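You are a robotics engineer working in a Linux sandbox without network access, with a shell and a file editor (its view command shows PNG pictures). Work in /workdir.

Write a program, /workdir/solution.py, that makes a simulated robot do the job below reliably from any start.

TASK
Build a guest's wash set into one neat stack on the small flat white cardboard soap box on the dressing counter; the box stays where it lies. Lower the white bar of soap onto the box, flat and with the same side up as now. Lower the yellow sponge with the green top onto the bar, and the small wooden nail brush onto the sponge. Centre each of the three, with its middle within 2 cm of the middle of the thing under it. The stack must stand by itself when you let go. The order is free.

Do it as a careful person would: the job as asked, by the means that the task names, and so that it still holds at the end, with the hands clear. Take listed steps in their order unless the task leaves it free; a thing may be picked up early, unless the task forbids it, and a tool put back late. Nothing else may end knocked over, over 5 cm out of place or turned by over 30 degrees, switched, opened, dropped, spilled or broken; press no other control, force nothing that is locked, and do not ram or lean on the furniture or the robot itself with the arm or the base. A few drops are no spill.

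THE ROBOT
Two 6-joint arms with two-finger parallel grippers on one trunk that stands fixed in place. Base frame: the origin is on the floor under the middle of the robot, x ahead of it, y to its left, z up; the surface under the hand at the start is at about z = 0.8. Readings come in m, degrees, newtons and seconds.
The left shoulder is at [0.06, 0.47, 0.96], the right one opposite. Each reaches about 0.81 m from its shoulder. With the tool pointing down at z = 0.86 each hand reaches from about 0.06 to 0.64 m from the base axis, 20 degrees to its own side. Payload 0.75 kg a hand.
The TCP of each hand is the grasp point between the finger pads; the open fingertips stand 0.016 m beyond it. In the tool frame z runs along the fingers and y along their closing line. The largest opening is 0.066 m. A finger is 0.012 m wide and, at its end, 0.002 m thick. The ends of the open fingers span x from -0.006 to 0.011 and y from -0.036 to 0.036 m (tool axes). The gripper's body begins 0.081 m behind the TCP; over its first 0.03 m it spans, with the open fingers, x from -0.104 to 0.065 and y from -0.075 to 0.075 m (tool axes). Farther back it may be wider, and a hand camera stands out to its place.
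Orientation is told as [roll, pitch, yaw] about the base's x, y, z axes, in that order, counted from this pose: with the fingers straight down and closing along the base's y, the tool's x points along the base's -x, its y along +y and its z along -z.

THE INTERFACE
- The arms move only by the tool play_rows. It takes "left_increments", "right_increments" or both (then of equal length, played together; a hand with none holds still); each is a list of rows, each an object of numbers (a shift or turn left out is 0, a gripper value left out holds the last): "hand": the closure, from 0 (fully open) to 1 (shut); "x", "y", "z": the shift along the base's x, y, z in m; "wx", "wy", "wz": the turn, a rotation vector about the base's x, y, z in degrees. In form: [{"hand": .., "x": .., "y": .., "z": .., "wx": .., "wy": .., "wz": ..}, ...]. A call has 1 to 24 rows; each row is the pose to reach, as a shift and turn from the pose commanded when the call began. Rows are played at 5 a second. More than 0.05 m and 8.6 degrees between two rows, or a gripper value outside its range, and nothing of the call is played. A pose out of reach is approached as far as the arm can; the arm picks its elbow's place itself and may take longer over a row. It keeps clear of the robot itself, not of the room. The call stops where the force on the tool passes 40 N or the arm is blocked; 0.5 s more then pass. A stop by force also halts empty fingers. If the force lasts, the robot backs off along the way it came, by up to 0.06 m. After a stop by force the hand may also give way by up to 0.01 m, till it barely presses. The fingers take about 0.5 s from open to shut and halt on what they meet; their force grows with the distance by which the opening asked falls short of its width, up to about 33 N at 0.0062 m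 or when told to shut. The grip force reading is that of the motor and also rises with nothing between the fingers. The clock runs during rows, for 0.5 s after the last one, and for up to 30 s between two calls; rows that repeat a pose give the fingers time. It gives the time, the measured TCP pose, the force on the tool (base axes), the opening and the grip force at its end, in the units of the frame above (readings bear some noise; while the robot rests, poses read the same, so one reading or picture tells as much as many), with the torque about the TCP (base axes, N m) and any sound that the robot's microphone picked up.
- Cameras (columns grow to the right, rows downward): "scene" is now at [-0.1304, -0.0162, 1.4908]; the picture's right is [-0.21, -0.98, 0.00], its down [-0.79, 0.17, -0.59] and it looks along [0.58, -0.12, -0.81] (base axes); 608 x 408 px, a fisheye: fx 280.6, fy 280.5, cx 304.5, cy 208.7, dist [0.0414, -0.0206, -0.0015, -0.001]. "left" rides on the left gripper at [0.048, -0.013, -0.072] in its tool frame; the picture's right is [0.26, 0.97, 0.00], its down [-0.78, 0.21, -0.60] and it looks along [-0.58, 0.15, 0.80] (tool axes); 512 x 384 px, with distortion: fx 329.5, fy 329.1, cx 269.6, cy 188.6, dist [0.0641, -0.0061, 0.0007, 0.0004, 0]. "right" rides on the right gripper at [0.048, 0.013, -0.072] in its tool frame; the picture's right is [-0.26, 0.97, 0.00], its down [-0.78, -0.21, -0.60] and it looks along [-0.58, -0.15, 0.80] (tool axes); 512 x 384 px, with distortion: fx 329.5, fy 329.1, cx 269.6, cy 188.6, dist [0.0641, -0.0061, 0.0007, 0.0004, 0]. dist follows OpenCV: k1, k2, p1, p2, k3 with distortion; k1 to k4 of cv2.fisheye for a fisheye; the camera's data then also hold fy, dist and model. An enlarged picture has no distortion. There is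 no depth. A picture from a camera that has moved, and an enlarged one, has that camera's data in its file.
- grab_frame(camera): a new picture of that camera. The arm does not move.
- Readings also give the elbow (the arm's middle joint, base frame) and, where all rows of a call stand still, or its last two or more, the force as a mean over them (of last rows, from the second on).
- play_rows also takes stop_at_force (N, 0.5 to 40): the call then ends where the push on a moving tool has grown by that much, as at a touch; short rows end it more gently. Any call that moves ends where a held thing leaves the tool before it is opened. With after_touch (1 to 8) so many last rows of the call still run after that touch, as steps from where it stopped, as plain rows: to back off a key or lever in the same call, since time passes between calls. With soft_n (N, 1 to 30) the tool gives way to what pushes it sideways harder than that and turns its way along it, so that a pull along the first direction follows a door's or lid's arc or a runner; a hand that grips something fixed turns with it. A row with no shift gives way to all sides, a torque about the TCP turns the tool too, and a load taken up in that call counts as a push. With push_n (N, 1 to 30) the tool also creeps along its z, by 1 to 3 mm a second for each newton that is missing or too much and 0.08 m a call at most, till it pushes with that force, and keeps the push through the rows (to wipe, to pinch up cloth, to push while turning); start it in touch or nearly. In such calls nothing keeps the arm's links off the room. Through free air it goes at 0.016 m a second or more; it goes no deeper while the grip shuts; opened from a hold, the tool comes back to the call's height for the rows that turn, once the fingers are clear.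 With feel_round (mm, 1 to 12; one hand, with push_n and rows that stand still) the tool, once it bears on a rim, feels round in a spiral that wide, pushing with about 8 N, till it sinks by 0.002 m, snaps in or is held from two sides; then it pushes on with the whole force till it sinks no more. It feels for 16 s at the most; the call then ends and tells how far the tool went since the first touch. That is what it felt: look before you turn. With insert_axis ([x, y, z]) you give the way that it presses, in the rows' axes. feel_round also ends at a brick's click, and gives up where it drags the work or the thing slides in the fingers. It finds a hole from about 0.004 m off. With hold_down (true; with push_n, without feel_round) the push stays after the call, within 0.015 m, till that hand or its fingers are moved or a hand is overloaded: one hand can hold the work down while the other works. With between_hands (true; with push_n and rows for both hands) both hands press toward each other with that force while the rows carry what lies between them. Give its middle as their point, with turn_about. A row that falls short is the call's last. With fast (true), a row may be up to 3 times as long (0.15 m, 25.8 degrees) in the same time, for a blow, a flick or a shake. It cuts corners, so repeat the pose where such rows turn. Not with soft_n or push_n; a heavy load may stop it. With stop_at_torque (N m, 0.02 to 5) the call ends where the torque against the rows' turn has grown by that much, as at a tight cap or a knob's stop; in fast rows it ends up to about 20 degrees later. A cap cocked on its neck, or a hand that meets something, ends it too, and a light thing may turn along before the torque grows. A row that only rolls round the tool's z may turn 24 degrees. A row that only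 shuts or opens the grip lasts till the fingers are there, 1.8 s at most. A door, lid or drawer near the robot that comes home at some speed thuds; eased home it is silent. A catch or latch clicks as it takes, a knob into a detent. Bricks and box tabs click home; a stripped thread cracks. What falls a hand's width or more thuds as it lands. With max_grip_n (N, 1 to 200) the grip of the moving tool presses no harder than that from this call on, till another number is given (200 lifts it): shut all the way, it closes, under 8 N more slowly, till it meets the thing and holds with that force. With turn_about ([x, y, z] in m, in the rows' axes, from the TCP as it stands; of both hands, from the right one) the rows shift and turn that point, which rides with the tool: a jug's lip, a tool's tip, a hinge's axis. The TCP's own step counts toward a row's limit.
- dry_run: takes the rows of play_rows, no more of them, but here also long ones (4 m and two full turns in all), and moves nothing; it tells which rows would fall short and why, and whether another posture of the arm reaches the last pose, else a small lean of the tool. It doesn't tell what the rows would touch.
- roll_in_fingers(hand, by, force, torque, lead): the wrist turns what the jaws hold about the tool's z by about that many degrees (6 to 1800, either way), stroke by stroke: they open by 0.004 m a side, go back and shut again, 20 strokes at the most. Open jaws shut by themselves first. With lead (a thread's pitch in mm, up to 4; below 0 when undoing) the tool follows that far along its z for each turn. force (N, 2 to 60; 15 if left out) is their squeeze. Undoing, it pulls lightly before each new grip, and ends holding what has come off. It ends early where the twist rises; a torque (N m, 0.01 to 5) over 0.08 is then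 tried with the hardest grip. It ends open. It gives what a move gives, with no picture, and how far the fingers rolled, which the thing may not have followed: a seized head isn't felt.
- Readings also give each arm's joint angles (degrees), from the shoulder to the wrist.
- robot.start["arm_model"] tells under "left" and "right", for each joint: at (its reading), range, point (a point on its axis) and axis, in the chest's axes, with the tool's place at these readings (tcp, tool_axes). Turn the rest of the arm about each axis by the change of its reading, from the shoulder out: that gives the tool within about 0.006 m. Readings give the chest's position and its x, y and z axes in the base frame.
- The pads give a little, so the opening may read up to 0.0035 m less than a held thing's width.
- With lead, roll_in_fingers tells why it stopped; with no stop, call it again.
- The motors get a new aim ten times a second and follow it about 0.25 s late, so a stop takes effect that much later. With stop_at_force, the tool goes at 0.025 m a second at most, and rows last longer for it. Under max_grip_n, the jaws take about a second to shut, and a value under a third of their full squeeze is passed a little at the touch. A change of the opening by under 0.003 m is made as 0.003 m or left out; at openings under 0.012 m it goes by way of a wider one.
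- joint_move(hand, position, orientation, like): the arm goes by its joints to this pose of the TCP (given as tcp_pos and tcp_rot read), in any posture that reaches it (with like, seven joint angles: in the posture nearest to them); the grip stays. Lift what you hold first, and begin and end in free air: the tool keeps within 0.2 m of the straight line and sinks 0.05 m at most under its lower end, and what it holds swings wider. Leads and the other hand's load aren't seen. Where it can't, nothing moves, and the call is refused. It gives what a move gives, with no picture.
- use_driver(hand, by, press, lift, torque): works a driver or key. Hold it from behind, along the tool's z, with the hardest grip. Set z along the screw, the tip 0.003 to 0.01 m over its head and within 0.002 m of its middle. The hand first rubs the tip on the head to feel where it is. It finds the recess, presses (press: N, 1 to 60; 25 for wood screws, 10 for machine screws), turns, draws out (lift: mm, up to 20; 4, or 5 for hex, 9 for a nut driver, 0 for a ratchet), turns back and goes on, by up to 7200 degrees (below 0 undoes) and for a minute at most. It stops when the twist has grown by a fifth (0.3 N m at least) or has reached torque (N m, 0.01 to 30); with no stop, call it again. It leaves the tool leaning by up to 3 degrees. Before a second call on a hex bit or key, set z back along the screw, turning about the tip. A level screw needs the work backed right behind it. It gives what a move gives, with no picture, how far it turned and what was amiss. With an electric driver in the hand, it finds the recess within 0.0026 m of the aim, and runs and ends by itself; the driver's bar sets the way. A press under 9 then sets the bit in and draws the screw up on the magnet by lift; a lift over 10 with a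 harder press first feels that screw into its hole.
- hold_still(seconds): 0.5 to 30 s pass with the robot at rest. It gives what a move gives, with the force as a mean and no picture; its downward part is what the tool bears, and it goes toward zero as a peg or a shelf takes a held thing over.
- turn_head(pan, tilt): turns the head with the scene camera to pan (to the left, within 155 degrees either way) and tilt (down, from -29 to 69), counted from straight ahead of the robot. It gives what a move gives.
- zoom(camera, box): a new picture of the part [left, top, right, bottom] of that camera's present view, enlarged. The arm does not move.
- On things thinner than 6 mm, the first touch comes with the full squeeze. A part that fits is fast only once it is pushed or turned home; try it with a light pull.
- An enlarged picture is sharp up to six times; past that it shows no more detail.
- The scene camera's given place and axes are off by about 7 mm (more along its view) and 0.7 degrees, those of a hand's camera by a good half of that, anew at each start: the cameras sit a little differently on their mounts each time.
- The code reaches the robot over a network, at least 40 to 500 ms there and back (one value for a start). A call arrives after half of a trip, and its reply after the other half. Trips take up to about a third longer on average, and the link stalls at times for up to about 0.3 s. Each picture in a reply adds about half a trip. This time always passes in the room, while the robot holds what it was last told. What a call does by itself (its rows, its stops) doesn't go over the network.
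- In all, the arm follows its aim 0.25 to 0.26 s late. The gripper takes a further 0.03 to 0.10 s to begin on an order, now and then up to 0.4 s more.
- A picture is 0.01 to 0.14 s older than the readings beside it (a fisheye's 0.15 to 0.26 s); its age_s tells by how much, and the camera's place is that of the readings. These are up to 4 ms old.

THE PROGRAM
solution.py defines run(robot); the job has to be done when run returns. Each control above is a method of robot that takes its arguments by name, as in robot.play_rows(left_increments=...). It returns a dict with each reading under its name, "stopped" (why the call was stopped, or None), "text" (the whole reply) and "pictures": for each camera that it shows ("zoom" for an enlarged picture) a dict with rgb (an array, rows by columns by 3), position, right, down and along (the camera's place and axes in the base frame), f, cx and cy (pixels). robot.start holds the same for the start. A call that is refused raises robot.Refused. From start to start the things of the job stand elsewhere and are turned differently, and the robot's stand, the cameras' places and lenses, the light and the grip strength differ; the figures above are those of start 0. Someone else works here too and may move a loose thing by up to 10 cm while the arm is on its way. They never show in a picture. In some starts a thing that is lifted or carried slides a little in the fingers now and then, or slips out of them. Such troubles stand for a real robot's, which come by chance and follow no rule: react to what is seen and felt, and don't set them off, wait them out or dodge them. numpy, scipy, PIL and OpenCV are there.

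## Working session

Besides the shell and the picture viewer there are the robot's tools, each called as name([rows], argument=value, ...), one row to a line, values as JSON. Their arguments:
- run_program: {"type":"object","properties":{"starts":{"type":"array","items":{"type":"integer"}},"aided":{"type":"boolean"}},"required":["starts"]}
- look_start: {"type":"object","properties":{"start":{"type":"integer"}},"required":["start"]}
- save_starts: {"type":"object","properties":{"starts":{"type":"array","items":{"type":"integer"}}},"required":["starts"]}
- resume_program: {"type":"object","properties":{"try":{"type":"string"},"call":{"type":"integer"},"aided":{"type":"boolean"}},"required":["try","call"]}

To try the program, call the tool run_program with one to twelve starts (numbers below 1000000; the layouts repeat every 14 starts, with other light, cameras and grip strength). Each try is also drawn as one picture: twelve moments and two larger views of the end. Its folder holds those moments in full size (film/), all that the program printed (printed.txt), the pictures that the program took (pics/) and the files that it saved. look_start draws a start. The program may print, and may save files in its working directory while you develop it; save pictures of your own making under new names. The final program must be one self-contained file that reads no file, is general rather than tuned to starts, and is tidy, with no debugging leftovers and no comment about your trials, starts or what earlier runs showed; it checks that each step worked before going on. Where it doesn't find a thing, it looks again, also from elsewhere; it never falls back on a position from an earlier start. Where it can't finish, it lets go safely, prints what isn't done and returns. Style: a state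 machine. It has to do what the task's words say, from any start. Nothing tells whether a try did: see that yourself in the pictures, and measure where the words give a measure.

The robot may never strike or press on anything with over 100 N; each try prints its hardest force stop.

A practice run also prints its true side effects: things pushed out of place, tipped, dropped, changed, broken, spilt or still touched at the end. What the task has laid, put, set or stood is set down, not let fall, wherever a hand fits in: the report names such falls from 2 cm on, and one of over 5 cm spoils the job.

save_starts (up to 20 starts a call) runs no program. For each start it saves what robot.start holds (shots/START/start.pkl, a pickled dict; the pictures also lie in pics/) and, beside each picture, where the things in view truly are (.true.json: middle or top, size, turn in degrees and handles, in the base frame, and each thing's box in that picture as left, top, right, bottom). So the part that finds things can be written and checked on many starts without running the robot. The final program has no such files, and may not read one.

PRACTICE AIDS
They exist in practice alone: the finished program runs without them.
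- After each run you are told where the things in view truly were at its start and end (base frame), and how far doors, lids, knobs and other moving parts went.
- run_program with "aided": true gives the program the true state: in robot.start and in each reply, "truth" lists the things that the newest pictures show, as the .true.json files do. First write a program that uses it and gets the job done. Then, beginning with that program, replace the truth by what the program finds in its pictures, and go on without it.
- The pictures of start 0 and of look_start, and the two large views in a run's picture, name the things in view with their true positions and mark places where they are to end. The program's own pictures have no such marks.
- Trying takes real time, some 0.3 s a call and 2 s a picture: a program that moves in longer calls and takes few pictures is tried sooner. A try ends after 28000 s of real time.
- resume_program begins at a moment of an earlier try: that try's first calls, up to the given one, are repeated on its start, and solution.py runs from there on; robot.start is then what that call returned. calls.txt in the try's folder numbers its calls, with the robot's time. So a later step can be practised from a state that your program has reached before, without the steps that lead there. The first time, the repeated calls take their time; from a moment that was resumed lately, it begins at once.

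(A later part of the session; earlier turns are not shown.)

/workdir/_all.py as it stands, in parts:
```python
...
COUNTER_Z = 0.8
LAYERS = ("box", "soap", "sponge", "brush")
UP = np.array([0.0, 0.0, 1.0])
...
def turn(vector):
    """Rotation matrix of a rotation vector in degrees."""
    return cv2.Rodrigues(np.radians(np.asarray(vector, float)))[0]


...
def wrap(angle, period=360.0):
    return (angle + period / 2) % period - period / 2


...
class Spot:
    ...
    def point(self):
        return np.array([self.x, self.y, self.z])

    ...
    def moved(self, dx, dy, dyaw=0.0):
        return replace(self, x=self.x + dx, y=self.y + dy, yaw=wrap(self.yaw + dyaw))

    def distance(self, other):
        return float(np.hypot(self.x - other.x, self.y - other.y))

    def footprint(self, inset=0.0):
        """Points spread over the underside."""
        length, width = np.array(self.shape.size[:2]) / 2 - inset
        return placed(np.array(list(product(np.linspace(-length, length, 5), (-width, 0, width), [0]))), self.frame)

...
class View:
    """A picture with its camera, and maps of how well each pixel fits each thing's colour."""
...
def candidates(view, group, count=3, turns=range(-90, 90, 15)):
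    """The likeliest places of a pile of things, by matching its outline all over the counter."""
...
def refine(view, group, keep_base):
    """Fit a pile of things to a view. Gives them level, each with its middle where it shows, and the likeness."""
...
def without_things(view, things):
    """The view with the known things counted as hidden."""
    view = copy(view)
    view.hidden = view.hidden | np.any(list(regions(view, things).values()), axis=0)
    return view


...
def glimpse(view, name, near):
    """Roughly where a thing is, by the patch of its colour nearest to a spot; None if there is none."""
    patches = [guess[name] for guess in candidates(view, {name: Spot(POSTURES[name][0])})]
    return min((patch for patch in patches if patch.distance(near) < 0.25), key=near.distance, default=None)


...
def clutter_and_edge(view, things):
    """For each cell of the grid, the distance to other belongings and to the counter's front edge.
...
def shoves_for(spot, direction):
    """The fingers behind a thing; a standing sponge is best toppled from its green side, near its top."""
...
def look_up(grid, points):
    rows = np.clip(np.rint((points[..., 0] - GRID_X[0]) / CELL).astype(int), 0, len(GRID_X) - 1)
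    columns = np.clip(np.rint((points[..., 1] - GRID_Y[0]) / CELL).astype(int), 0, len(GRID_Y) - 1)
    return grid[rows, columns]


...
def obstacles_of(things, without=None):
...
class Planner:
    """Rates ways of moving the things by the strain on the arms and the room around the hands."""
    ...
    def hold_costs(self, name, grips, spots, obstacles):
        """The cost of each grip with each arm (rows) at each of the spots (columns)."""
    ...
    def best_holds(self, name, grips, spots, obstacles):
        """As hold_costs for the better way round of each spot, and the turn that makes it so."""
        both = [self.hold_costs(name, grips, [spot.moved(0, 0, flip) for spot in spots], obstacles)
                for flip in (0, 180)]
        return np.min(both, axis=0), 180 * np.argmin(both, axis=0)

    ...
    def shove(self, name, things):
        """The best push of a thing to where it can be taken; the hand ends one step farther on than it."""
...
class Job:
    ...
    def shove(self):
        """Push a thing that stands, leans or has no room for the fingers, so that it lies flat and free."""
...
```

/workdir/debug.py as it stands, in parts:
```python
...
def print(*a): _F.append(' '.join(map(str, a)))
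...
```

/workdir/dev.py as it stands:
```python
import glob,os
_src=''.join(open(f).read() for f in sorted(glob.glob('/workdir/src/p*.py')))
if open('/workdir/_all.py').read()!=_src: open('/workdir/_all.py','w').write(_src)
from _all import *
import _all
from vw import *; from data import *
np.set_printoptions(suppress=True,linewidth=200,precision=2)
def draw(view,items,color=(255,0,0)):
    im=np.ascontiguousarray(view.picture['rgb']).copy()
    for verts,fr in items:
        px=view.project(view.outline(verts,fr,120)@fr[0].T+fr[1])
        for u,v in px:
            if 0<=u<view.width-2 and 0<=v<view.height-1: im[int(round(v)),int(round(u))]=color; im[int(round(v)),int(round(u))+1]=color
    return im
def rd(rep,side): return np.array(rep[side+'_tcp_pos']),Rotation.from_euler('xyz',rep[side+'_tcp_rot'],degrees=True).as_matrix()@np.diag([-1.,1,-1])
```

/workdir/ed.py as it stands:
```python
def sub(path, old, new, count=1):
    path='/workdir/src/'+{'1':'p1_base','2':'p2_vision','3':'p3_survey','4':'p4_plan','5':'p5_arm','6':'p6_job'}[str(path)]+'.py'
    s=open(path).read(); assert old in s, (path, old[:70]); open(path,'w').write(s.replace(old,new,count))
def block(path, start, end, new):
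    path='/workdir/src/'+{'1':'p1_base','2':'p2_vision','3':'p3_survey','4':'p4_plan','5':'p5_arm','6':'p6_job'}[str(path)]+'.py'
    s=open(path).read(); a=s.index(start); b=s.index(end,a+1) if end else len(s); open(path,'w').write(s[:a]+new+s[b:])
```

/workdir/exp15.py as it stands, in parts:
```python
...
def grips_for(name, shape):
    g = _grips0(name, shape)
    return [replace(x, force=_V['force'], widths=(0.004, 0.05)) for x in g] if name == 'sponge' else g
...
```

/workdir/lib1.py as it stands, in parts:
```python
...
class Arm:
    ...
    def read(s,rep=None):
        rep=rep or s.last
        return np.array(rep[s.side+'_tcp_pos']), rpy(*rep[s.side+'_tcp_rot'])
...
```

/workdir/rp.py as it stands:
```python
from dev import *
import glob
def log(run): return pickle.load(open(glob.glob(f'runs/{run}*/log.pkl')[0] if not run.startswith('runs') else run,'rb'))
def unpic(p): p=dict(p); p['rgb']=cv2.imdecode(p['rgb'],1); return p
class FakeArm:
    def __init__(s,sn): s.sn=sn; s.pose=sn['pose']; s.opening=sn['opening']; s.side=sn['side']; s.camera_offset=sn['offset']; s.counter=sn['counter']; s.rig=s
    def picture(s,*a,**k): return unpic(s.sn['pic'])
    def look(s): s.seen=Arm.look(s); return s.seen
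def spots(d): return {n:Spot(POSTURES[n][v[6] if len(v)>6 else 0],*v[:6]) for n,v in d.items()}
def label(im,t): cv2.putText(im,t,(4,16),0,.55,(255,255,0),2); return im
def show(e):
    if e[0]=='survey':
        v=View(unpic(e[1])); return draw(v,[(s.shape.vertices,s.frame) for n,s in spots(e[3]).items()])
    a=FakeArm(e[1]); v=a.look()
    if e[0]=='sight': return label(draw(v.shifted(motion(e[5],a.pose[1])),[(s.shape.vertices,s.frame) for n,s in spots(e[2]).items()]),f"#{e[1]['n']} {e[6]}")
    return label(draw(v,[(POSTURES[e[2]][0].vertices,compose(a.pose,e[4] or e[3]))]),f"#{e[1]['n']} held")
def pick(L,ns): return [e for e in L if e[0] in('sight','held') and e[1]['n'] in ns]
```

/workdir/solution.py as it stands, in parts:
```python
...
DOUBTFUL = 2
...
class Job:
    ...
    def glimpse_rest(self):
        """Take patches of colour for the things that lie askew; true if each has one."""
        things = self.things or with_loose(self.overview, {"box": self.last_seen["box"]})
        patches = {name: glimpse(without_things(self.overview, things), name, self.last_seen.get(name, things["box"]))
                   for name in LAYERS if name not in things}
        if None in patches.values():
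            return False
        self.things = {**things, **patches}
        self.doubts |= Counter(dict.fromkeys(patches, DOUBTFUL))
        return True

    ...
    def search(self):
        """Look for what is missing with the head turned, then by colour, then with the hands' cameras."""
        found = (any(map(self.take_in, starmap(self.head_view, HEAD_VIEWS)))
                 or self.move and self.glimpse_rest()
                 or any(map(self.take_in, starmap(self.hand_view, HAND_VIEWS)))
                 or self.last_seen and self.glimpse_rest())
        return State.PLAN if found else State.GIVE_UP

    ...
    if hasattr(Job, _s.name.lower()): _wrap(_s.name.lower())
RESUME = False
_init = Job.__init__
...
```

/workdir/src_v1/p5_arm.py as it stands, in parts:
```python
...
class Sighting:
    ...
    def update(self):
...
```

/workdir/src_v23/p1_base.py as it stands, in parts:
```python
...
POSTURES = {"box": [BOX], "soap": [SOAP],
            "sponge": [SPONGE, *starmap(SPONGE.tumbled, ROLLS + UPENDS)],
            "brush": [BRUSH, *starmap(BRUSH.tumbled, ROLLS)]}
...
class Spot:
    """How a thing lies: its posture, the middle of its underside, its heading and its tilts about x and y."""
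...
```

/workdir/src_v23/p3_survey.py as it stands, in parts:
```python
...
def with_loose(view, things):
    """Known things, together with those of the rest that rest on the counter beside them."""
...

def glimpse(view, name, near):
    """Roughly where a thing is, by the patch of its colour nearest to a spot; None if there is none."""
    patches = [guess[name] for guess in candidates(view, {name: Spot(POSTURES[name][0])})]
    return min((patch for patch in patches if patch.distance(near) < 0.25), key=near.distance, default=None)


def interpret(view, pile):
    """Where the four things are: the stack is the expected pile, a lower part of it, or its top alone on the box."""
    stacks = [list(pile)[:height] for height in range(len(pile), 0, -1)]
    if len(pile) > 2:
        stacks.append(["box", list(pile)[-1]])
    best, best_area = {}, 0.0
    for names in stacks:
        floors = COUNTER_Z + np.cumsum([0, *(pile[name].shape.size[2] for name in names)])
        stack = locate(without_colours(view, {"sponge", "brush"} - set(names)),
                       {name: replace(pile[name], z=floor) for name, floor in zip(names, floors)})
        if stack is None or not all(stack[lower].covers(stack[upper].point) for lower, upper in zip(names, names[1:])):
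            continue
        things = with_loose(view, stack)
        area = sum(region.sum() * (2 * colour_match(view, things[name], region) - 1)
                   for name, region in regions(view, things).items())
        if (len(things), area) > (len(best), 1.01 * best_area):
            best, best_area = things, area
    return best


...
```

View /workdir/v/a.png

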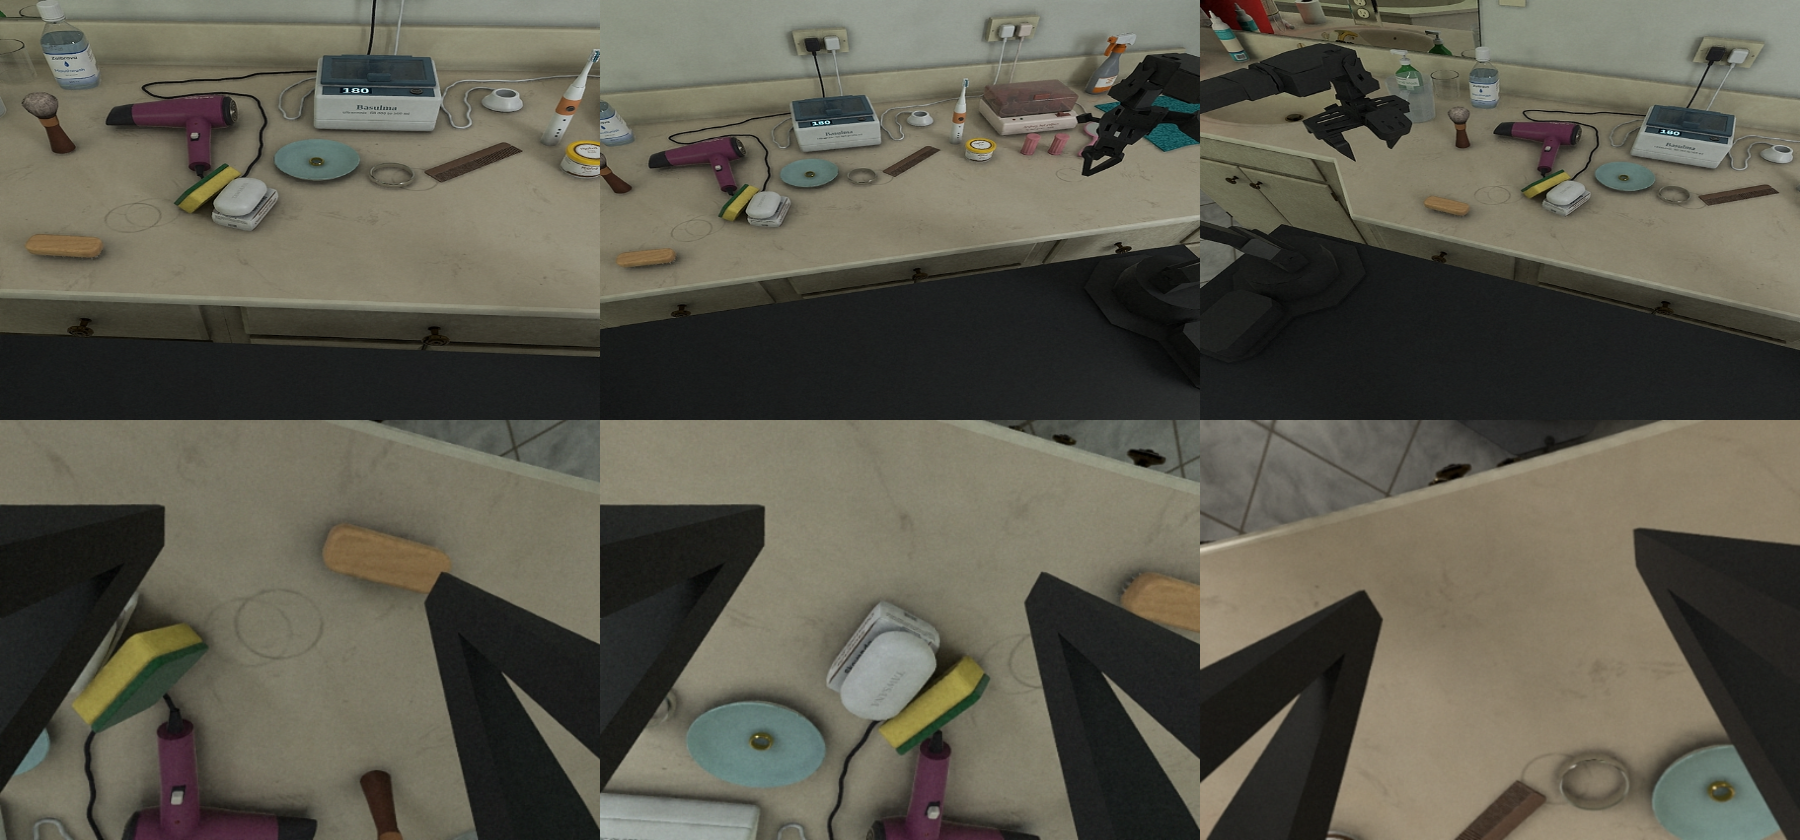

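```bash
cd /workdir && cat src/p1_base.py | sed -n 60,181p; python3 - <<'EOF'
from rp import *
L=log('034_start67'); e=[e for e in L if e[0]=='survey'][-1]
v=View(unpic(e[1])); th=spots(e[3]); print(e[4]['sponge'])
w=without_things(v,th)
for k,sh in enumerate(POSTURES['sponge']):
    for g in candidates(w,{'sponge':Spot(sh)}):
        s=g['sponge']; r,l=refine(w,g,False); r=r['sponge']; print(k,round(s.x*1e3),round(s.y*1e3),s.yaw,'->',round(r.x*1e3),round(r.y*1e3),round(r.yaw),round(l,2))
EOF
```

```text
def raised(frame, height):
    return frame[0], frame[1] + UP * height


def wrap(angle, period=360.0):
    return (angle + period / 2) % period - period / 2


def ramp(value, low, high):
    """0 at low, 1 at high, straight between."""
    return np.clip((value - low) / (high - low), 0.0, 1.0)


def rounded_solid(length, width, corner, profile):
    """Vertices of a convex solid: rounded rectangles at the (height, inset) pairs of profile."""
    vertices = []
    for (height, inset), quarter, step in product(profile, range(4), range(7)):
        radius = max(corner - inset, 0.0)
        angle, diagonal = np.radians(90 * quarter + 15 * step), np.radians(90 * quarter + 45)
        vertices.append([
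            np.sign(np.cos(diagonal)) * (length / 2 - inset - radius) + radius * np.cos(angle),
            np.sign(np.sin(diagonal)) * (width / 2 - inset - radius) + radius * np.sin(angle),
            height])
    return np.array(vertices)


@dataclass(frozen=True, eq=False)
class Shape:
    """A thing in one posture; its frame lies in the middle of its underside, x lengthwise.

    The vertices give the outline of its main colour; parts are its layers, each a colour and vertices.
    """
    size: tuple
    colour: str
    vertices: np.ndarray
    parts: tuple = ()

    def tumbled(self, *vector):
        """The same thing, resting on the face that a turn brings down."""
        rotation = turn(vector)
        size = np.abs(rotation) @ self.size
        frame = rotation, (UP * size[2] - rotation @ UP * self.size[2]) / 2
        return Shape(tuple(size), self.colour, placed(self.vertices, frame),
                     tuple((colour, placed(vertices, frame)) for colour, vertices in self.parts))


def slab(length, width, corner, bottom, top, bevel):
    return rounded_solid(length, width, corner, [
        (bottom, bevel), (bottom + 1.6 * bevel, 0.0), (top - 1.6 * bevel, 0.0), (top, bevel)])


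BOX = Shape((0.092, 0.062, 0.034), "carton", slab(0.092, 0.061, 0.007, 0.0, 0.034, 0.0023))
SOAP = Shape((0.087, 0.057, 0.030), "white", rounded_solid(0.087, 0.055, 0.023, [
    (0.015 + 0.015 * np.sin(angle), 0.011 * (1 - np.cos(angle))) for angle in np.radians(np.arange(-90, 91, 15))]))
SPONGE = Shape((0.096, 0.066, 0.032), "sponge", slab(0.096, 0.0655, 0.0075, 0.0, 0.032, 0.0017), (
    ("yellow", slab(0.096, 0.0655, 0.0075, 0.0, 0.0245, 0.0017)),
    ("green", slab(0.096, 0.0655, 0.0075, 0.0245, 0.032, 0.0017))))
WOOD = slab(0.095, 0.036, 0.012, 0.015, 0.034, 0.0025)
BRUSH = Shape((0.095, 0.036, 0.034), "wood", WOOD, (
    ("bristles", slab(0.082, 0.025, 0.006, 0.0, 0.015, 0.0)), ("wood", WOOD)))
ROLLS = ((180, 0, 0), (90, 0, 0), (-90, 0, 0))
UPENDS = (-120 * np.ones(3) / np.sqrt(3), 120 * np.array([1, -1, 1]) / np.sqrt(3))
POSTURES = {"box": [BOX], "soap": [SOAP],
            "sponge": [SPONGE, *starmap(SPONGE.tumbled, ROLLS + UPENDS)],
            "brush": [BRUSH, *starmap(BRUSH.tumbled, ROLLS)]}


@dataclass(frozen=True)
class Spot:
    """How a thing lies: its posture, the middle of its underside, its heading and its tilts about x and y."""
    shape: Shape
    x: float = 0.45
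    y: float = 0.0
    z: float = COUNTER_Z
    yaw: float = 0.0
    tilt_x: float = 0.0
    tilt_y: float = 0.0

    @property
    def point(self):
        return np.array([self.x, self.y, self.z])

    @property
    def frame(self):
        return turn([self.tilt_x, self.tilt_y, 0]) @ turn(UP * self.yaw), self.point

    @property
    def top(self):
        return self.z + self.shape.size[2]

    @property
    def is_standing(self):
        return self.shape.size[2] > 0.05

    @property
    def is_overturned(self):
        return np.hypot(self.tilt_x, self.tilt_y) > 90

    @property
    def is_stacked(self):
        return self.z > COUNTER_Z + 0.02 and not self.is_overturned

    def moved(self, dx, dy, dyaw=0.0):
        return replace(self, x=self.x + dx, y=self.y + dy, yaw=wrap(self.yaw + dyaw))

    def distance(self, other):
        return float(np.hypot(self.x - other.x, self.y - other.y))

    def footprint(self, inset=0.0):
        """Points spread over the underside."""
        length, width = np.array(self.shape.size[:2]) / 2 - inset
        return placed(np.array(list(product(np.linspace(-length, length, 5), (-width, 0, width), [0]))), self.frame)

    def covers(self, points):
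        """Whether any of the points is over or under the thing."""
        local = placed(np.atleast_2d(points), inverse(self.frame))
        return bool(np.all(np.abs(local[:, :2]) < np.array(self.shape.size[:2]) / 2, axis=1).any())


def shapes_of(things):
    return {name: spot.shape for name, spot in things.items()}

(array([0.5 , 0.18, 0.83]), np.float64(152.0028526387574), '+19')
0 538 188 0.0 -> 539 185 -2 0.29
0 498 193 0.0 -> 496 187 -2 0.12
0 578 183 0.0 -> 579 184 1 0.17
1 538 188 0.0 -> 539 185 -2 0.45
1 498 193 0.0 -> 496 187 -2 0.31
1 578 183 0.0 -> 579 184 1 0.22
2 523 183 -30.0 -> 515 179 -37 0.34
2 485 198 -30.0 -> 480 187 -24 0.27
2 563 173 -15.0 -> 561 174 -10 0.15
3 523 183 -30.0 -> 515 179 -37 0.57
3 485 198 -30.0 -> 480 187 -24 0.43
3 563 173 -15.0 -> 561 174 -10 0.26
4 508 180 -45.0 -> 514 184 -48 0.33
4 468 188 -30.0 -> 461 174 -27 0.46
4 548 173 -30.0 -> 546 175 -30 0.25
5 508 180 -45.0 -> 514 184 -48 0.17
5 468 188 -30.0 -> 461 174 -27 0.33
5 548 173 -30.0 -> 546 175 -30 0.13
```

```bash
cd /workdir && cat > t_gl.py <<'EOF'
from rp import *
import sys,re
seen=set()
for f in sorted(glob.glob('runs/0[123]*/log.txt')):
    T=open(f).read()
    if 'GLIMPSE' not in T: continue
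    try: L=log(f.replace('.txt','.pkl'))
    except Exception: continue
    S=[e for e in L if e[0]=='survey']; last={}
    for e in S:
        if len(e)<5: break
        try: th=spots(e[3])
        except Exception: break
        miss=[n for n in LAYERS if n not in th]
        if 'box' in th and miss and len(last)==4:
            key=(f,tuple(np.round(np.concatenate([e[4][n][0] for n in miss]),2)))
            if key not in seen:
                seen.add(key); v=View(unpic(e[1])); w=without_things(v,th); off=th['box'].point[:2]-e[4]['box'][0][:2]
                for n in miss:
                    t=e[4][n][0][:2]+off
                    if e[4][n][0][2]<0.79: continue
                    old=glimpse(w,n,last[n]) if 'OLD' not in globals() else None
                    res=[]
                    for k,sh in enumerate(POSTURES[n]):
                        for g in candidates(w,{n:Spot(sh)}):
                            r,l=refine(w,g,False); r=r[n]; d=min(r.distance(last[n]),r.distance(th['box']))
                            res.append((l-d,l,d,k,np.linalg.norm(r.point[:2]-t),wrap(r.yaw-e[4][n][1],180)))
                    res.sort(reverse=True)
                    far=next((r for r in res if r[4]>0.08),None)
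                    print(f[5:-8],n,'z%.0f'%(e[4][n][0][2]*1e3),e[4][n][2],'| old',None if old is None else '%.0f y%.0f'%(np.linalg.norm(old.point[:2]-t)*1e3,wrap(old.yaw-e[4][n][1],180)),'| new',('m%.2f l%.2f p%d err %.0f y%.0f'%(res[0][0],res[0][1],res[0][3],res[0][4]*1e3,res[0][5])) if res else None,'| decoy','m%.2f l%.2f'%far[:2] if far else '',flush=True)
        last.update(th)
EOF
timeout 550 python3 t_gl.py
```

```text
020_start33 soap z826 48 | old 5 y2 | new m0.85 l0.92 p0 err 4 y2 | decoy 
020_start39 brush z817 77 | old 7 y-12 | new m0.66 l0.69 p2 err 2 y-4 | decoy 
024_start45 sponge z832 +16 | old 12 y-13 | new m0.50 l0.58 p2 err 6 y13 | decoy 
034_start67 sponge z816 +0 | old 3 y-1 | new m0.73 l0.73 p0 err 6 y-1 | decoy m-0.31 l0.21
034_start67 sponge z835 +19 | old None | new m0.51 l0.57 p3 err 6 y-9 | decoy 
```

```bash
cd /workdir && grep -c GLIMPSE runs/*/log.txt | grep -v ":0"; grep -h GLIMPSE runs/02[1-9]*/log.txt runs/030*/log.txt | cut -c1-200 | head -30
```

```text
runs/020_start33/log.txt:10
runs/020_start39/log.txt:4
runs/024_start45/log.txt:1
runs/034_start67/log.txt:5
 GLIMPSE True {'sponge': 2} {'box': (426, 131, -76), 'soap': (426, 131, 104), 'brush': (282, 86, 130), 'sponge': (340, 23, 45)}
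```

```bash
cd /workdir && cat > t_gl2.py <<'EOF'
from rp import *
for f in sorted(glob.glob('runs/02[45]*/log.pkl'))[:16]:
    e=[e for e in log(f) if e[0]=='survey'][0]; th=spots(e[3]); v=View(unpic(e[1])); w=without_things(v,th); out=[]
    for n in LAYERS[1:]:
        res=[(-1,0)]
        for k,sh in enumerate(POSTURES[n]):
            for g in candidates(w,{n:Spot(sh)}):
                r,l=refine(w,g,False); r=r[n]; res.append((l-min(r.distance(th[n]),r.distance(th['box'])),l))
        out.append('%s m%.2f l%.2f old %s'%(n,*max(res),glimpse(w,n,th[n]) is not None))
    print(f[5:-8],' | '.join(out),flush=True)
EOF
timeout 550 python3 t_gl2.py
```

```text
024_start40 soap m0.02 l0.50 old False | sponge m-0.38 l0.17 old False | brush m-1.00 l0.00 old False
024_start41 soap m-1.00 l0.00 old False | sponge m-1.00 l0.00 old False | brush m0.08 l0.44 old False
024_start42 soap m-1.00 l0.00 old False | sponge m-1.00 l0.00 old False | brush m-1.00 l0.00 old False
024_start43 soap m-1.00 l0.00 old False | sponge m-1.00 l0.00 old False | brush m-1.00 l0.00 old False
024_start44 soap m-1.00 l0.00 old False | sponge m-1.00 l0.00 old False | brush m-1.00 l0.00 old False
024_start45 soap m-1.00 l0.00 old False | sponge m-1.00 l0.00 old False | brush m-1.00 l0.00 old False
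024_start46 soap m-1.00 l0.00 old False | sponge m-1.00 l0.00 old False | brush m0.17 l0.48 old False
024_start47 soap m-1.00 l0.00 old False | sponge m-1.00 l0.00 old False | brush m-1.00 l0.00 old False
025_start48 soap m-1.00 l0.00 old False | sponge m-1.00 l0.00 old False | brush m-1.00 l0.00 old False
025_start49 soap m-1.00 l0.00 old False | sponge m-1.00 l0.00 old False | brush m-1.00 l0.00 old False
025_start50 soap m-1.00 l0.00 old False | sponge m-1.00 l0.00 old False | brush m0.07 l0.48 old False
025_start51 soap m-0.06 l0.26 old False | sponge m-0.30 l0.19 old False | brush m-1.00 l0.00 old False
025_start52 soap m-1.00 l0.00 old False | sponge m-1.00 l0.00 old False | brush m-1.00 l0.00 old False
025_start53 soap m0.01 l0.44 old False | sponge m-0.31 l0.22 old False | brush m-1.00 l0.00 old False
025_start54 soap m-1.00 l0.00 old False | sponge m-1.00 l0.00 old False | brush m-1.00 l0.00 old False
025_start55 soap m-1.00 l0.00 old False | sponge m-1.00 l0.00 old False | brush m0.12 l0.41 old False
```

```bash
cd /workdir && python3 - <<'EOF'
from ed import *
s=open('src/p3_survey.py').read()
a=s.index('def glimpse('); b=s.index('def interpret(')
s=s[:a]+'''def glimpse(view, name, places):
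    """Roughly where a thing lies askew: the best fit near any of some places, taken as flat; else None."""
    best, best_merit = None, 0.25
    for shape in POSTURES[name]:
        for guess in candidates(view, {name: Spot(shape)}):
            found, sureness = refine(view, guess, False)
            merit = sureness - min(map(found[name].distance, places))
            if merit > best_merit:
                best, best_merit = replace(found[name], shape=POSTURES[name][0]), merit
    return best


'''+s[b:]
open('src/p3_survey.py','w').write(s)
sub(6,'''        """Take patches of colour for the things that lie askew; true if each has one."""
        things = self.things or with_loose(self.overview, {"box": self.last_seen["box"]})
        patches = {name: glimpse(without_things(self.overview, things), name, self.last_seen.get(name, things["box"]))
                   for name in LAYERS if name not in things}
        if None in patches.values():
            return False
        self.things = {**things, **patches}
        self.doubts |= Counter(dict.fromkeys(patches, DOUBTFUL))
''','''        """Make do with rough places for the things that lie askew; true if each has one."""
        things = self.things or with_loose(self.overview, {"box": self.last_seen["box"]})
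        view, box = without_things(self.overview, things), things["box"]
        rest = {name: glimpse(view, name, (box, self.last_seen.get(name, box)))
                for name in LAYERS if name not in things}
        if None in rest.values():
            return False
        self.things = {**things, **rest}
        self.doubts |= Counter(dict.fromkeys(rest, DOUBTFUL))
''')
sub(6,"with the head turned, then by colour, then","with the head turned, then roughly, then")
EOF
sed -n 858,875p runs/034_start67/calls.txt | cut -c1-120; ./mk.sh; sed -i 's/^RESUME = False/RESUME = True/' solution.py; grep -n "^RESUME" solution.py
```

```text
858 1058.2 s play_rows
859 1059.4 s play_rows
860 1060.6 s play_rows
861 1061.8 s play_rows
862 1063.0 s play_rows
863 1063.1 s grab_frame
864 1067.3 s play_rows
865 1068.5 s play_rows
866 1069.6 s turn_head
867 1069.7 s zoom
868 1081.4 s turn_head
869 1081.5 s zoom
870 1083.7 s turn_head
871 1083.8 s zoom
872 1086.0 s turn_head
873 1086.1 s zoom
874 1091.2 s play_rows
875 1092.2 s play_rows
1739:RESUME = True
```

resume_program(try="034_start67", call=867, aided=true)

```text
start 67: the program ran to its end; ended at 2068 s after 780 calls; force stops 1, the hardest at 40 N; side effects: none; picture: runs/035_start67/film.png
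truly, at the start (base frame, m): bar of soap middle [0.399, -0.025, 0.815], turned 0.0 degrees; soap box middle [0.465, 0.119, 0.817], turned 172.0 degrees; sponge middle [0.353, 0.139, 0.816]; nail brush middle [0.475, 0.047, 0.817], turned 0.0 degrees; dryer switch middle [0.652, 0.221, 0.847], slid to -0.0 (shut 0.0, open 0.014); powder brush middle [0.65, 0.44, 0.873], turned -90.0 degrees; plum hair dryer middle [0.687, 0.277, 0.833], turned -90.0 degrees; top middle drawer middle [0.492, 0.33, 0.667], slid to 0.0 (shut 0.0, open 0.41); gold ring middle [0.62, 0.03, 0.807], turned -90.0 degrees; trinket dish middle [0.62, 0.03, 0.809], turned -90.0 degrees; silver bangle middle [0.585, -0.085, 0.806], turned -90.0 degrees; wide counter drawer middle [0.491, -0.14, 0.685], slid to 0.0 (shut 0.0, open 0.41)
truly, at the end (base frame, m): bar of soap middle [0.473, 0.117, 0.849], turned -17.0 degrees; soap box middle [0.473, 0.114, 0.817], turned 159.0 degrees; sponge middle [0.47, 0.125, 0.879]; nail brush middle [0.466, 0.125, 0.912], turned -18.0 degrees; lid middle [0.625, -0.375, 0.848], turned -80.0 degrees; powder brush middle [0.65, 0.44, 0.873], turned -90.0 degrees; pink hair roller middle [0.62, -0.5, 0.834], turned -90.0 degrees; body butter jar middle [0.625, -0.375, 0.825], turned -80.0 degrees; pink hair roller middle [0.605, -0.565, 0.834], turned -90.0 degrees; toothbrush head middle [0.714, -0.345, 0.992], turned -90.0 degrees; toothbrush button middle [0.7, -0.345, 0.904], slid to -0.0 (shut 0.0, open 0.002); top middle drawer middle [0.492, 0.33, 0.667], slid to 0.0 (shut 0.0, open 0.41); dryer switch middle [0.652, 0.221, 0.847], slid to -0.0 (shut 0.0, open 0.014)
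truly, parts that move: dryer switch slides from 0 (shut) to 14 (open) mm: -0 at the start, -0 to -0 on the way, -0 at the end; top middle drawer slides from 0 (shut) to 410 (open) mm: 0 at the start, 0 to 0 on the way, 0 at the end; wide counter drawer slides from 0 (shut) to 410 (open) mm: 0 at the start, 0 to 0 on the way, 0 at the end; jewelry cleaner lid turns from 0 (shut) to 104 (open) degrees: -0 at the start, -0 to -0 on the way, -0 at the end; second middle drawer slides from 0 (shut) to 410 (open) mm: 0 at the start, 0 to 0 on the way, 0 at the end; toothbrush button slides from 0 (shut) to 2 (open) mm: -0 at the start, -0 to -0 on the way, -0 at the end; top right drawer slides from 0 (shut) to 410 (open) mm: 0 at the start, 0 to 0 on the way, 0 at the end; cleaner start key slides from 0 (shut) to 2 (open) mm: -0 at the start, -0 to -0 on the way, -0 at the end
SHOVE: a move was stopped: stopped in row 4 (l; SHOVE: the fingers do not get down behind the ; SHOVE: the soap is not where it was; SHOVE: the soap is not where it was; SHOVE: the fingers do not get down behind the ; SHOVE: the fingers do not get down behind the ; SHOVE: the fingers do not get down behind the ; The soap lies upside down.; CARRY: a move was stopped: stopped in row 7 (l; The stack stands. soap(-1,3,32,y4,t0) sponge(-5,7,30,y1,t+2) brush(-4,-1,33,y-2,t5)
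```

```bash
cd /workdir; grep -v "^   hand\|^ [A-Z]* #\|^   stack" runs/035_start67/log.txt | cut -c1-270 | grep -v "^   #.*\[[01]\.[7-9][0-9]*\]\|^   #.*\[1.0\]" | head -90
```

```text
   cal left False [0. 0. 0.]
   cal left False [0. 0. 0.]
   cal right False [0. 0. 0.]
   cal right False [0. 0. 0.]
   seen box(490,125,800,y161,p0) soap(488,129,834,y-19,p0) brush(366,348,800,y-91,p0) | true soap(470,127,849,y-16,t0) box(473,123,817,y162,t0) sponge(503,179,835,y152,t+19) brush(358,342,817,y88,t0)
 GLIMPSE True {'sponge': 2} {'box': (490, 125, 161), 'soap': (488, 129, -19), 'brush': (366, 348, -91), 'sponge': (515, 179, -37)}
 MOVE sponge-SHOVE left 270 20 c22 (515,179,800,y-37) (552,227,800,y-37)
SHOVE: a move was stopped: stopped in row 4 (left hand): the force on the tool passed its limit at 40 N (the readings are from after the stop); the commanded pose is now the measured one
   seen box(490,125,800,y161,p0) soap(481,134,834,y-20,p0) brush(367,348,800,y-90,p0) | true soap(463,132,849,y-17,t0) box(473,123,817,y162,t0) sponge(503,179,835,y152,t+19) brush(358,342,817,y88,t0)
 GLIMPSE True {'sponge': 3} {'box': (490, 125, 161), 'soap': (481, 134, -20), 'brush': (367, 348, -90), 'sponge': (512, 174, -30)}
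 MOVE sponge-SHOVE left 90 20 c22 (512,174,800,y-30) (541,227,800,y-30)
   #55 soap [0.95, 0.95] t [ 13.3   5.4 -11.8] w [-0.2 -3.2 -2.7] z 943
SHOVE: the fingers do not get down behind the sponge
   seen box(494,128,800,y162,p0) brush(367,348,800,y-90,p0) | true soap(468,156,857,y-28,t45) box(478,125,817,y163,t0) sponge(507,189,835,y-30,t+20) brush(358,342,817,y88,t0)
 GLIMPSE True {'sponge': 4} {'box': (494, 128, 162), 'brush': (367, 348, -90), 'soap': (532, 176, -29), 'sponge': (521, 189, -30)}
 MOVE sponge-SHOVE left 90 10 c23 (521,189,800,y-30) (550,241,800,y-30)
   #109 soap [] t [0. 0. 0.] w [-1.3 -2.7  0. ] z 915
SHOVE: the soap is not where it was
   seen box(494,128,800,y163,p0) brush(366,348,800,y-90,p0) | true soap(468,156,857,y-28,t45) box(478,125,817,y163,t0) sponge(507,189,835,y-30,t+20) brush(358,342,817,y88,t0)
 GLIMPSE True {'sponge': 4, 'soap': 1} {'box': (494, 128, 163), 'brush': (366, 348, -90), 'soap': (532, 176, -29), 'sponge': (520, 189, -30)}
 MOVE sponge-SHOVE left 270 10 c23 (520,189,800,y-30) (550,241,800,y-30)
   #130 soap [] t [0. 0. 0.] w [-1.3 -2.7  0. ] z 935
SHOVE: the soap is not where it was
   seen box(495,128,800,y163,p0) brush(367,348,800,y-91,p0) | true soap(468,156,857,y-28,t45) box(478,125,817,y163,t0) sponge(507,189,835,y-30,t+20) brush(358,342,817,y88,t0)
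 GLIMPSE True {'sponge': 4, 'soap': 2} {'box': (495, 128, 163), 'brush': (367, 348, -91), 'soap': (531, 176, -29), 'sponge': (521, 189, -30)}
 MOVE soap-SHOVE left 270 10 c30 (531,176,800,y-29) (599,299,800,y-29)
   #151 box [0.91, 0.28] t [22.7 -1.1  1.3] w [-1.8 -3.3 -0. ] z 920
SHOVE: the fingers do not get down behind the soap
   seen box(495,128,800,y162,p0) soap(516,190,800,y-33,p0) brush(367,348,800,y-90,p0) | true soap(492,182,828,y-38,t84) box(478,125,817,y163,t0) sponge(512,205,837,y-39,t+21) brush(358,342,817,y88,t0)
 GLIMPSE True {'sponge': 4, 'soap': 3} {'box': (495, 128, 162), 'soap': (516, 190, -33), 'brush': (367, 348, -90), 'sponge': (531, 210, -33)}
 MOVE soap-SHOVE left 270 28 c35 (516,190,800,y-33) (592,307,800,y-33)
SHOVE: the fingers do not get down behind the soap
   seen box(495,128,800,y162,p0) soap(517,190,800,y-33,p0) brush(367,348,800,y-90,p0) | true soap(492,182,828,y-38,t84) box(478,125,817,y163,t0) sponge(512,205,837,y-39,t+21) brush(358,342,817,y88,t0)
 GLIMPSE True {'sponge': 4, 'soap': 4} {'box': (495, 128, 162), 'soap': (517, 190, -33), 'brush': (367, 348, -90), 'sponge': (531, 211, -33)}
 MOVE soap-SHOVE left 270 35 c36 (517,190,800,y-33) (593,307,800,y-33)
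SHOVE: the fingers do not get down behind the soap
   seen box(495,128,800,y162,p0) soap(517,189,800,y-34,p0) brush(367,348,800,y-90,p0) | true soap(492,182,828,y-38,t84) box(478,125,817,y163,t0) sponge(512,205,837,y-39,t+21) brush(358,342,817,y88,t0)
 GLIMPSE True {'sponge': 4, 'soap': 5} {'box': (495, 128, 162), 'soap': (517, 189, -34), 'brush': (367, 348, -90), 'sponge': (531, 211, -34)}
 MOVE sponge-SHOVE left 270 28 c23 (531,211,800,y-34) (565,261,800,y-34)
   #260 box [1.0, 0.19] t [19.7 -4.4 -0.1] w [-1.8 -4.8 -0.6] z 915
   shoved soap(532,249,815,y-35,t180) box(473,114,817,y159,t0) sponge(571,296,816,y143,t+0) brush(358,342,817,y88,t0)
   seen box(490,117,800,y159,p0) soap(547,255,800,y-35,p0) sponge(587,304,800,y-35,p1) brush(367,348,800,y-90,p0) | true soap(532,249,815,y-35,t180) box(473,114,817,y159,t0) sponge(571,296,816,y143,t+0) brush(358,342,817,y88,t0)
 MOVE soap-SHOVE left 450 0 c24 (547,255,800,y-35) (512,206,800,y-35)
   #310 sponge [1.0, 1.0] t [10.7 15.  -1.2] w [-0.2 -4.3  1.6] z 951
   shoved soap(505,215,815,y-36,t180) box(473,114,817,y159,t0) sponge(574,304,816,y148,t+0) brush(358,342,817,y88,t0)
   seen box(490,117,800,y159,p0) soap(519,220,800,y-36,p0) sponge(588,312,800,y-31,p1) brush(366,348,800,y-90,p0) | true soap(505,215,815,y-36,t180) box(473,114,817,y159,t0) sponge(574,304,816,y148,t+0) brush(358,342,817,y88,t0)
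 MOVE soap left 0 0 c4 (519,220,800,y-36) (490,117,834,y-21)
The soap lies upside down.
 MOVE soap-FLIP left 0 42 c5 (519,220,800,y-36) (385,-70,847,y-180)
   at [-0.4 -0.2 -0.6] [-2.   0.6  4.2]
   before soap(-130,-189,36,y25,t71)
   seen box(490,117,800,y159,p0) soap(332,-90,800,y5,p0) sponge(588,312,800,y-31,p1) brush(366,348,800,y-90,p0) | true soap(315,-86,815,y5,t0) box(473,114,817,y159,t0) sponge(574,304,816,y148,t+0) brush(358,342,817,y88,t0)
 MOVE soap right 0 20 c5 (332,-90,800,y5) (370,-55,800,y-90)
   reseat True [-3.9 -0.9  0.2]
   at [-0.1  0.3  2.5] [-0.4 -1.  -0.8]
   before 
   seen box(490,117,800,y159,p0) soap(377,-59,800,y-90,p0) sponge(588,312,800,y-31,p1) brush(366,348,800,y-91,p0) | true soap(361,-56,815,y-90,t0) box(473,114,817,y159,t0) sponge(574,304,816,y148,t+0) brush(358,342,817,y88,t0)
 MOVE soap left 0 28 c2 (377,-59,800,y-90) (490,117,834,y-21)
   #503 box [0.98, 0.53] t [ 12.1 -10.3   0.7] w [-0.3 -3.3 -2. ] z 923
CARRY: a move was stopped: stopped in row 7 (left hand): the held thing left the tool; the commanded pose is now the measured one
   seen box(490,117,800,y159,p0) soap(346,-53,800,y74,p0) sponge(588,312,800,y-31,p1) brush(367,348,800,y-91,p0) | true soap(332,-49,815,y-109,t11) box(473,114,817,y159,t0) sponge(574,304,816,y148,t+0) brush(358,342,817,y88,t0)
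 MOVE soap left 0 35 c3 (346,-53,800,y74) (490,117,834,y159)
   #566 box [0.99, 0.61] t [  7.5 -16.2   1.3] w [ 1.3 -4.4 -2.6] z 925
   #585 soap [1.0, 1.0] t [  5.2  -6.  -14.7] w [ 1.2 -4.   2.8] z 912
   reseat True [ 0.1  2.5 -1. ]
   at [ 0.5 -1.   4.1] [-1.9 -2.5 -4. ]
   before soap(-1,3,32,y4,t2)
   seen box(490,117,800,y159,p0) soap(492,118,834,y163,p0) sponge(588,312,800,y-31,p1) brush(367,348,800,y-90,p0) | true soap(472,114,849,y-17,t11) box(473,114,817,y159,t0) sponge(574,304,816,y148,t+0) brush(358,342,817,y88,t0)
 MOVE sponge-p1 left 45 13 c1 (588,312,800,y-31) (492,118,864,y-17)
   #663 sponge [1.0, 0.68] t [13.7 -4.2  2.7] w [ 1.7 -3.8 -0.5] z 939
   overlap 0.92
   at [-0.5  0.3  0.5] [-0.7 -1.  -7.4]
   before soap(-1,3,32,y4,t0) sponge(-11,-1,33,y-6,t+4)
   seen box(490,117,800,y159,p0) soap(492,118,834,y163,p0) sponge(486,130,864,y-17,p1) brush(367,348,800,y-91,p0) | true soap(473,117,849,y-17,t0) box(473,114,817,y159,t0) sponge(469,126,879,y163,t+5) brush(358,342,817,y88,t0)
 MOVE brush left 0 28 c2 (367,348,800,y-91) (483,122,896,y163)
   #715 sponge [0.99, 0.44] t [ 12.  -14.5   2.6] w [ 2.6 -4.  -0.7] z 993
   #732 brush [1.0, 1.0, 1.0] t [15.9 -5.3 -3.1] w [ 4.4 -4.8 -0.4] z 915
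   reseat True [  0.5   5.  -12. ]
   at [ 0.5 -0.2  3.4] [-2.1 -4.8 -4.9]
   before soap(-1,3,32,y4,t0) sponge(-6,8,30,y2,t+2) brush(-2,-3,34,y-3,t2)
   seen box(490,117,800,y159,p0) soap(492,118,834,y163,p0) sponge(486,129,864,y-16,p1) brush(483,130,896,y162,p0) | true soap(473,117,849,y-17,t0) box(473,114,817,y159,t0) sponge(470,125,879,y-16,t+2) brush(466,125,912,y-18,t5)
The stack stands.
```

View /workdir/runs/035_start67/film.png

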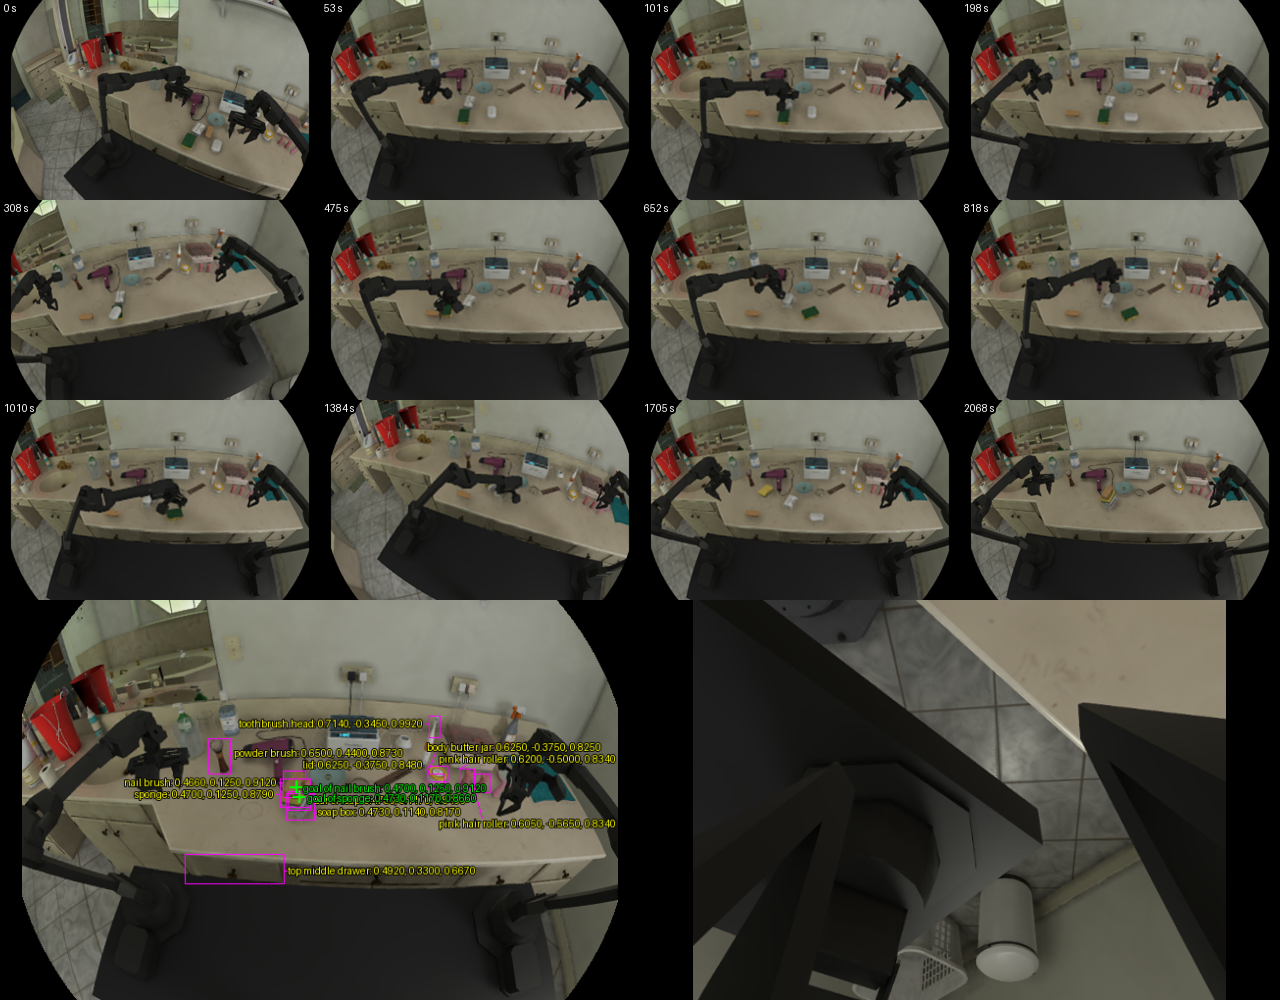

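```bash
cd /workdir && cat > t_sh.py <<'EOF'
from rp import *
import sys
L=log(sys.argv[1]); S=[e for e in L if e[0]=='survey']; e=S[int(sys.argv[2])]; name=sys.argv[3]
v=View(unpic(e[1])); th=spots(e[3])
for n in LAYERS:
    if n not in th: th[n]=glimpse(without_things(v,th),n,(th['box'],))
e0=[e for e in log(sys.argv[4]) if e[0]=='survey'][0] if len(sys.argv)>4 else None
P=Planner(*clutter_and_edge(View(unpic(e0[1])),spots(e0[3]))) if e0 else Planner(*clutter_and_edge(v,th))
self=P; things=th
source, others, moves = things[name], obstacles_of(things, name), []
fixed = np.min([self.inland - 0.015, self.clutter.distance, obstacles_of({"box": things["box"]})[0].distance],axis=0)
loose = np.min([other.distance for other in others], axis=0)
lengths, least = np.arange(0, 0.15, 0.02), 5 if source.is_standing else 3
print(source.x,source.y,source.yaw)
for direction in range(0, 360, 90):
    track = [source.moved(*turn(UP * (source.yaw + direction))[:2, 0] * length) for length in lengths]
    bodies = np.array([spot.footprint(0.005) for spot in track])
    jams0 = np.sum(10 * (look_up(fixed, bodies) <= 0) + (look_up(loose, bodies) <= 0), axis=1)
    jams = np.maximum.accumulate(jams0 - jams0[0])
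    ends = [replace(spot, shape=POSTURES[name][0], z=COUNTER_Z) for spot in track]
    takes = self.best_holds(name, grips_for(name, ends[0].shape), ends, others)[0].min(axis=0)
    grips = shoves_for(source, direction)
    costs = np.maximum.accumulate(self.hold_costs(name, grips, track, others), axis=1)
    print(direction,'jams',jams0,'takes',takes.round(0),'hand',costs.min(axis=0).round(0))
m=P.shove(name,th); print(m.grip,m.cost,m.target.x,m.target.y)
im=np.dstack([np.uint8(P.clutter.distance<=0)*255,np.uint8(loose<=0)*255,np.uint8(obstacles_of({name:source})[0].distance<=0)*255])[::-1,::-1]
cv2.imwrite('v/a.png',cv2.resize(im,None,fx=2,fy=2,interpolation=0))
EOF
python3 t_sh.py 035_start67 0 sponge; python3 t_sh.py 035_start67 0 sponge 034_start67
```

```text
0.5154335501515278 0.1788410153901644 -37.11978658818845
0 jams [ 22  22  22  32  41  50  80 110] takes [ 0.  1.  2.  5.  5.  3. 23. 73.] hand [ 1.  5. 10. 22. 23. 23. 44. 45.]
90 jams [22  0  0 10 10 10 10  0] takes [0. 0. 0. 0. 0. 0. 0. 0.] hand [22. 22. 22. 22. 22. 22. 22. 22.]
180 jams [22 12  1  0  0  0  0  0] takes [0. 0. 0. 0. 0. 0. 0. 0.] hand [47. 47. 47. 47. 47. 47. 47. 47.]
270 jams [22 55 88 99 88 55 22  0] takes [0. 1. 1. 2. 0. 0. 0. 0.] hand [ 1.  1.  2.  3. 22. 22. 22. 22.]
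Grip(heading=270, lean=20, offset=(np.float64(-3.7351727373994275e-18), np.float64(-0.061)), tips=0.012, opening=0.024, cost=0.0, force=0.0, widths=(0.0, 0.0), flip=0.0) 22.479478545607343 0.5516425535689856 0.22668354951529748
0.5154335501515278 0.1788410153901644 -37.11978658818845
0 jams [ 32  32  32  52  61  60  70 110] takes [ 0.  8. 13.  8.  6.  4. 20. 73.] hand [ 1.  5. 10. 22. 25. 27. 53. 57.]
90 jams [32  0 30 30 10 20 10  0] takes [0. 0. 0. 0. 0. 0. 0. 0.] hand [22. 22. 22. 22. 22. 22. 22. 22.]
180 jams [32 12  1  0  0  0  0  0] takes [0. 0. 0. 0. 0. 0. 0. 0.] hand [58. 58. 58. 58. 58. 58. 58. 58.]
270 jams [32 55 88 99 88 55 22  0] takes [0. 1. 1. 2. 0. 0. 0. 0.] hand [ 3.  4.  4.  6. 23. 23. 23. 23.]
Grip(heading=270, lean=28, offset=(np.float64(-3.7351727373994275e-18), np.float64(-0.061)), tips=0.012, opening=0.024, cost=0.1, force=0.0, widths=(0.0, 0.0), flip=0.0) 22.6120807666237 0.5516425535689856 0.22668354951529748
```

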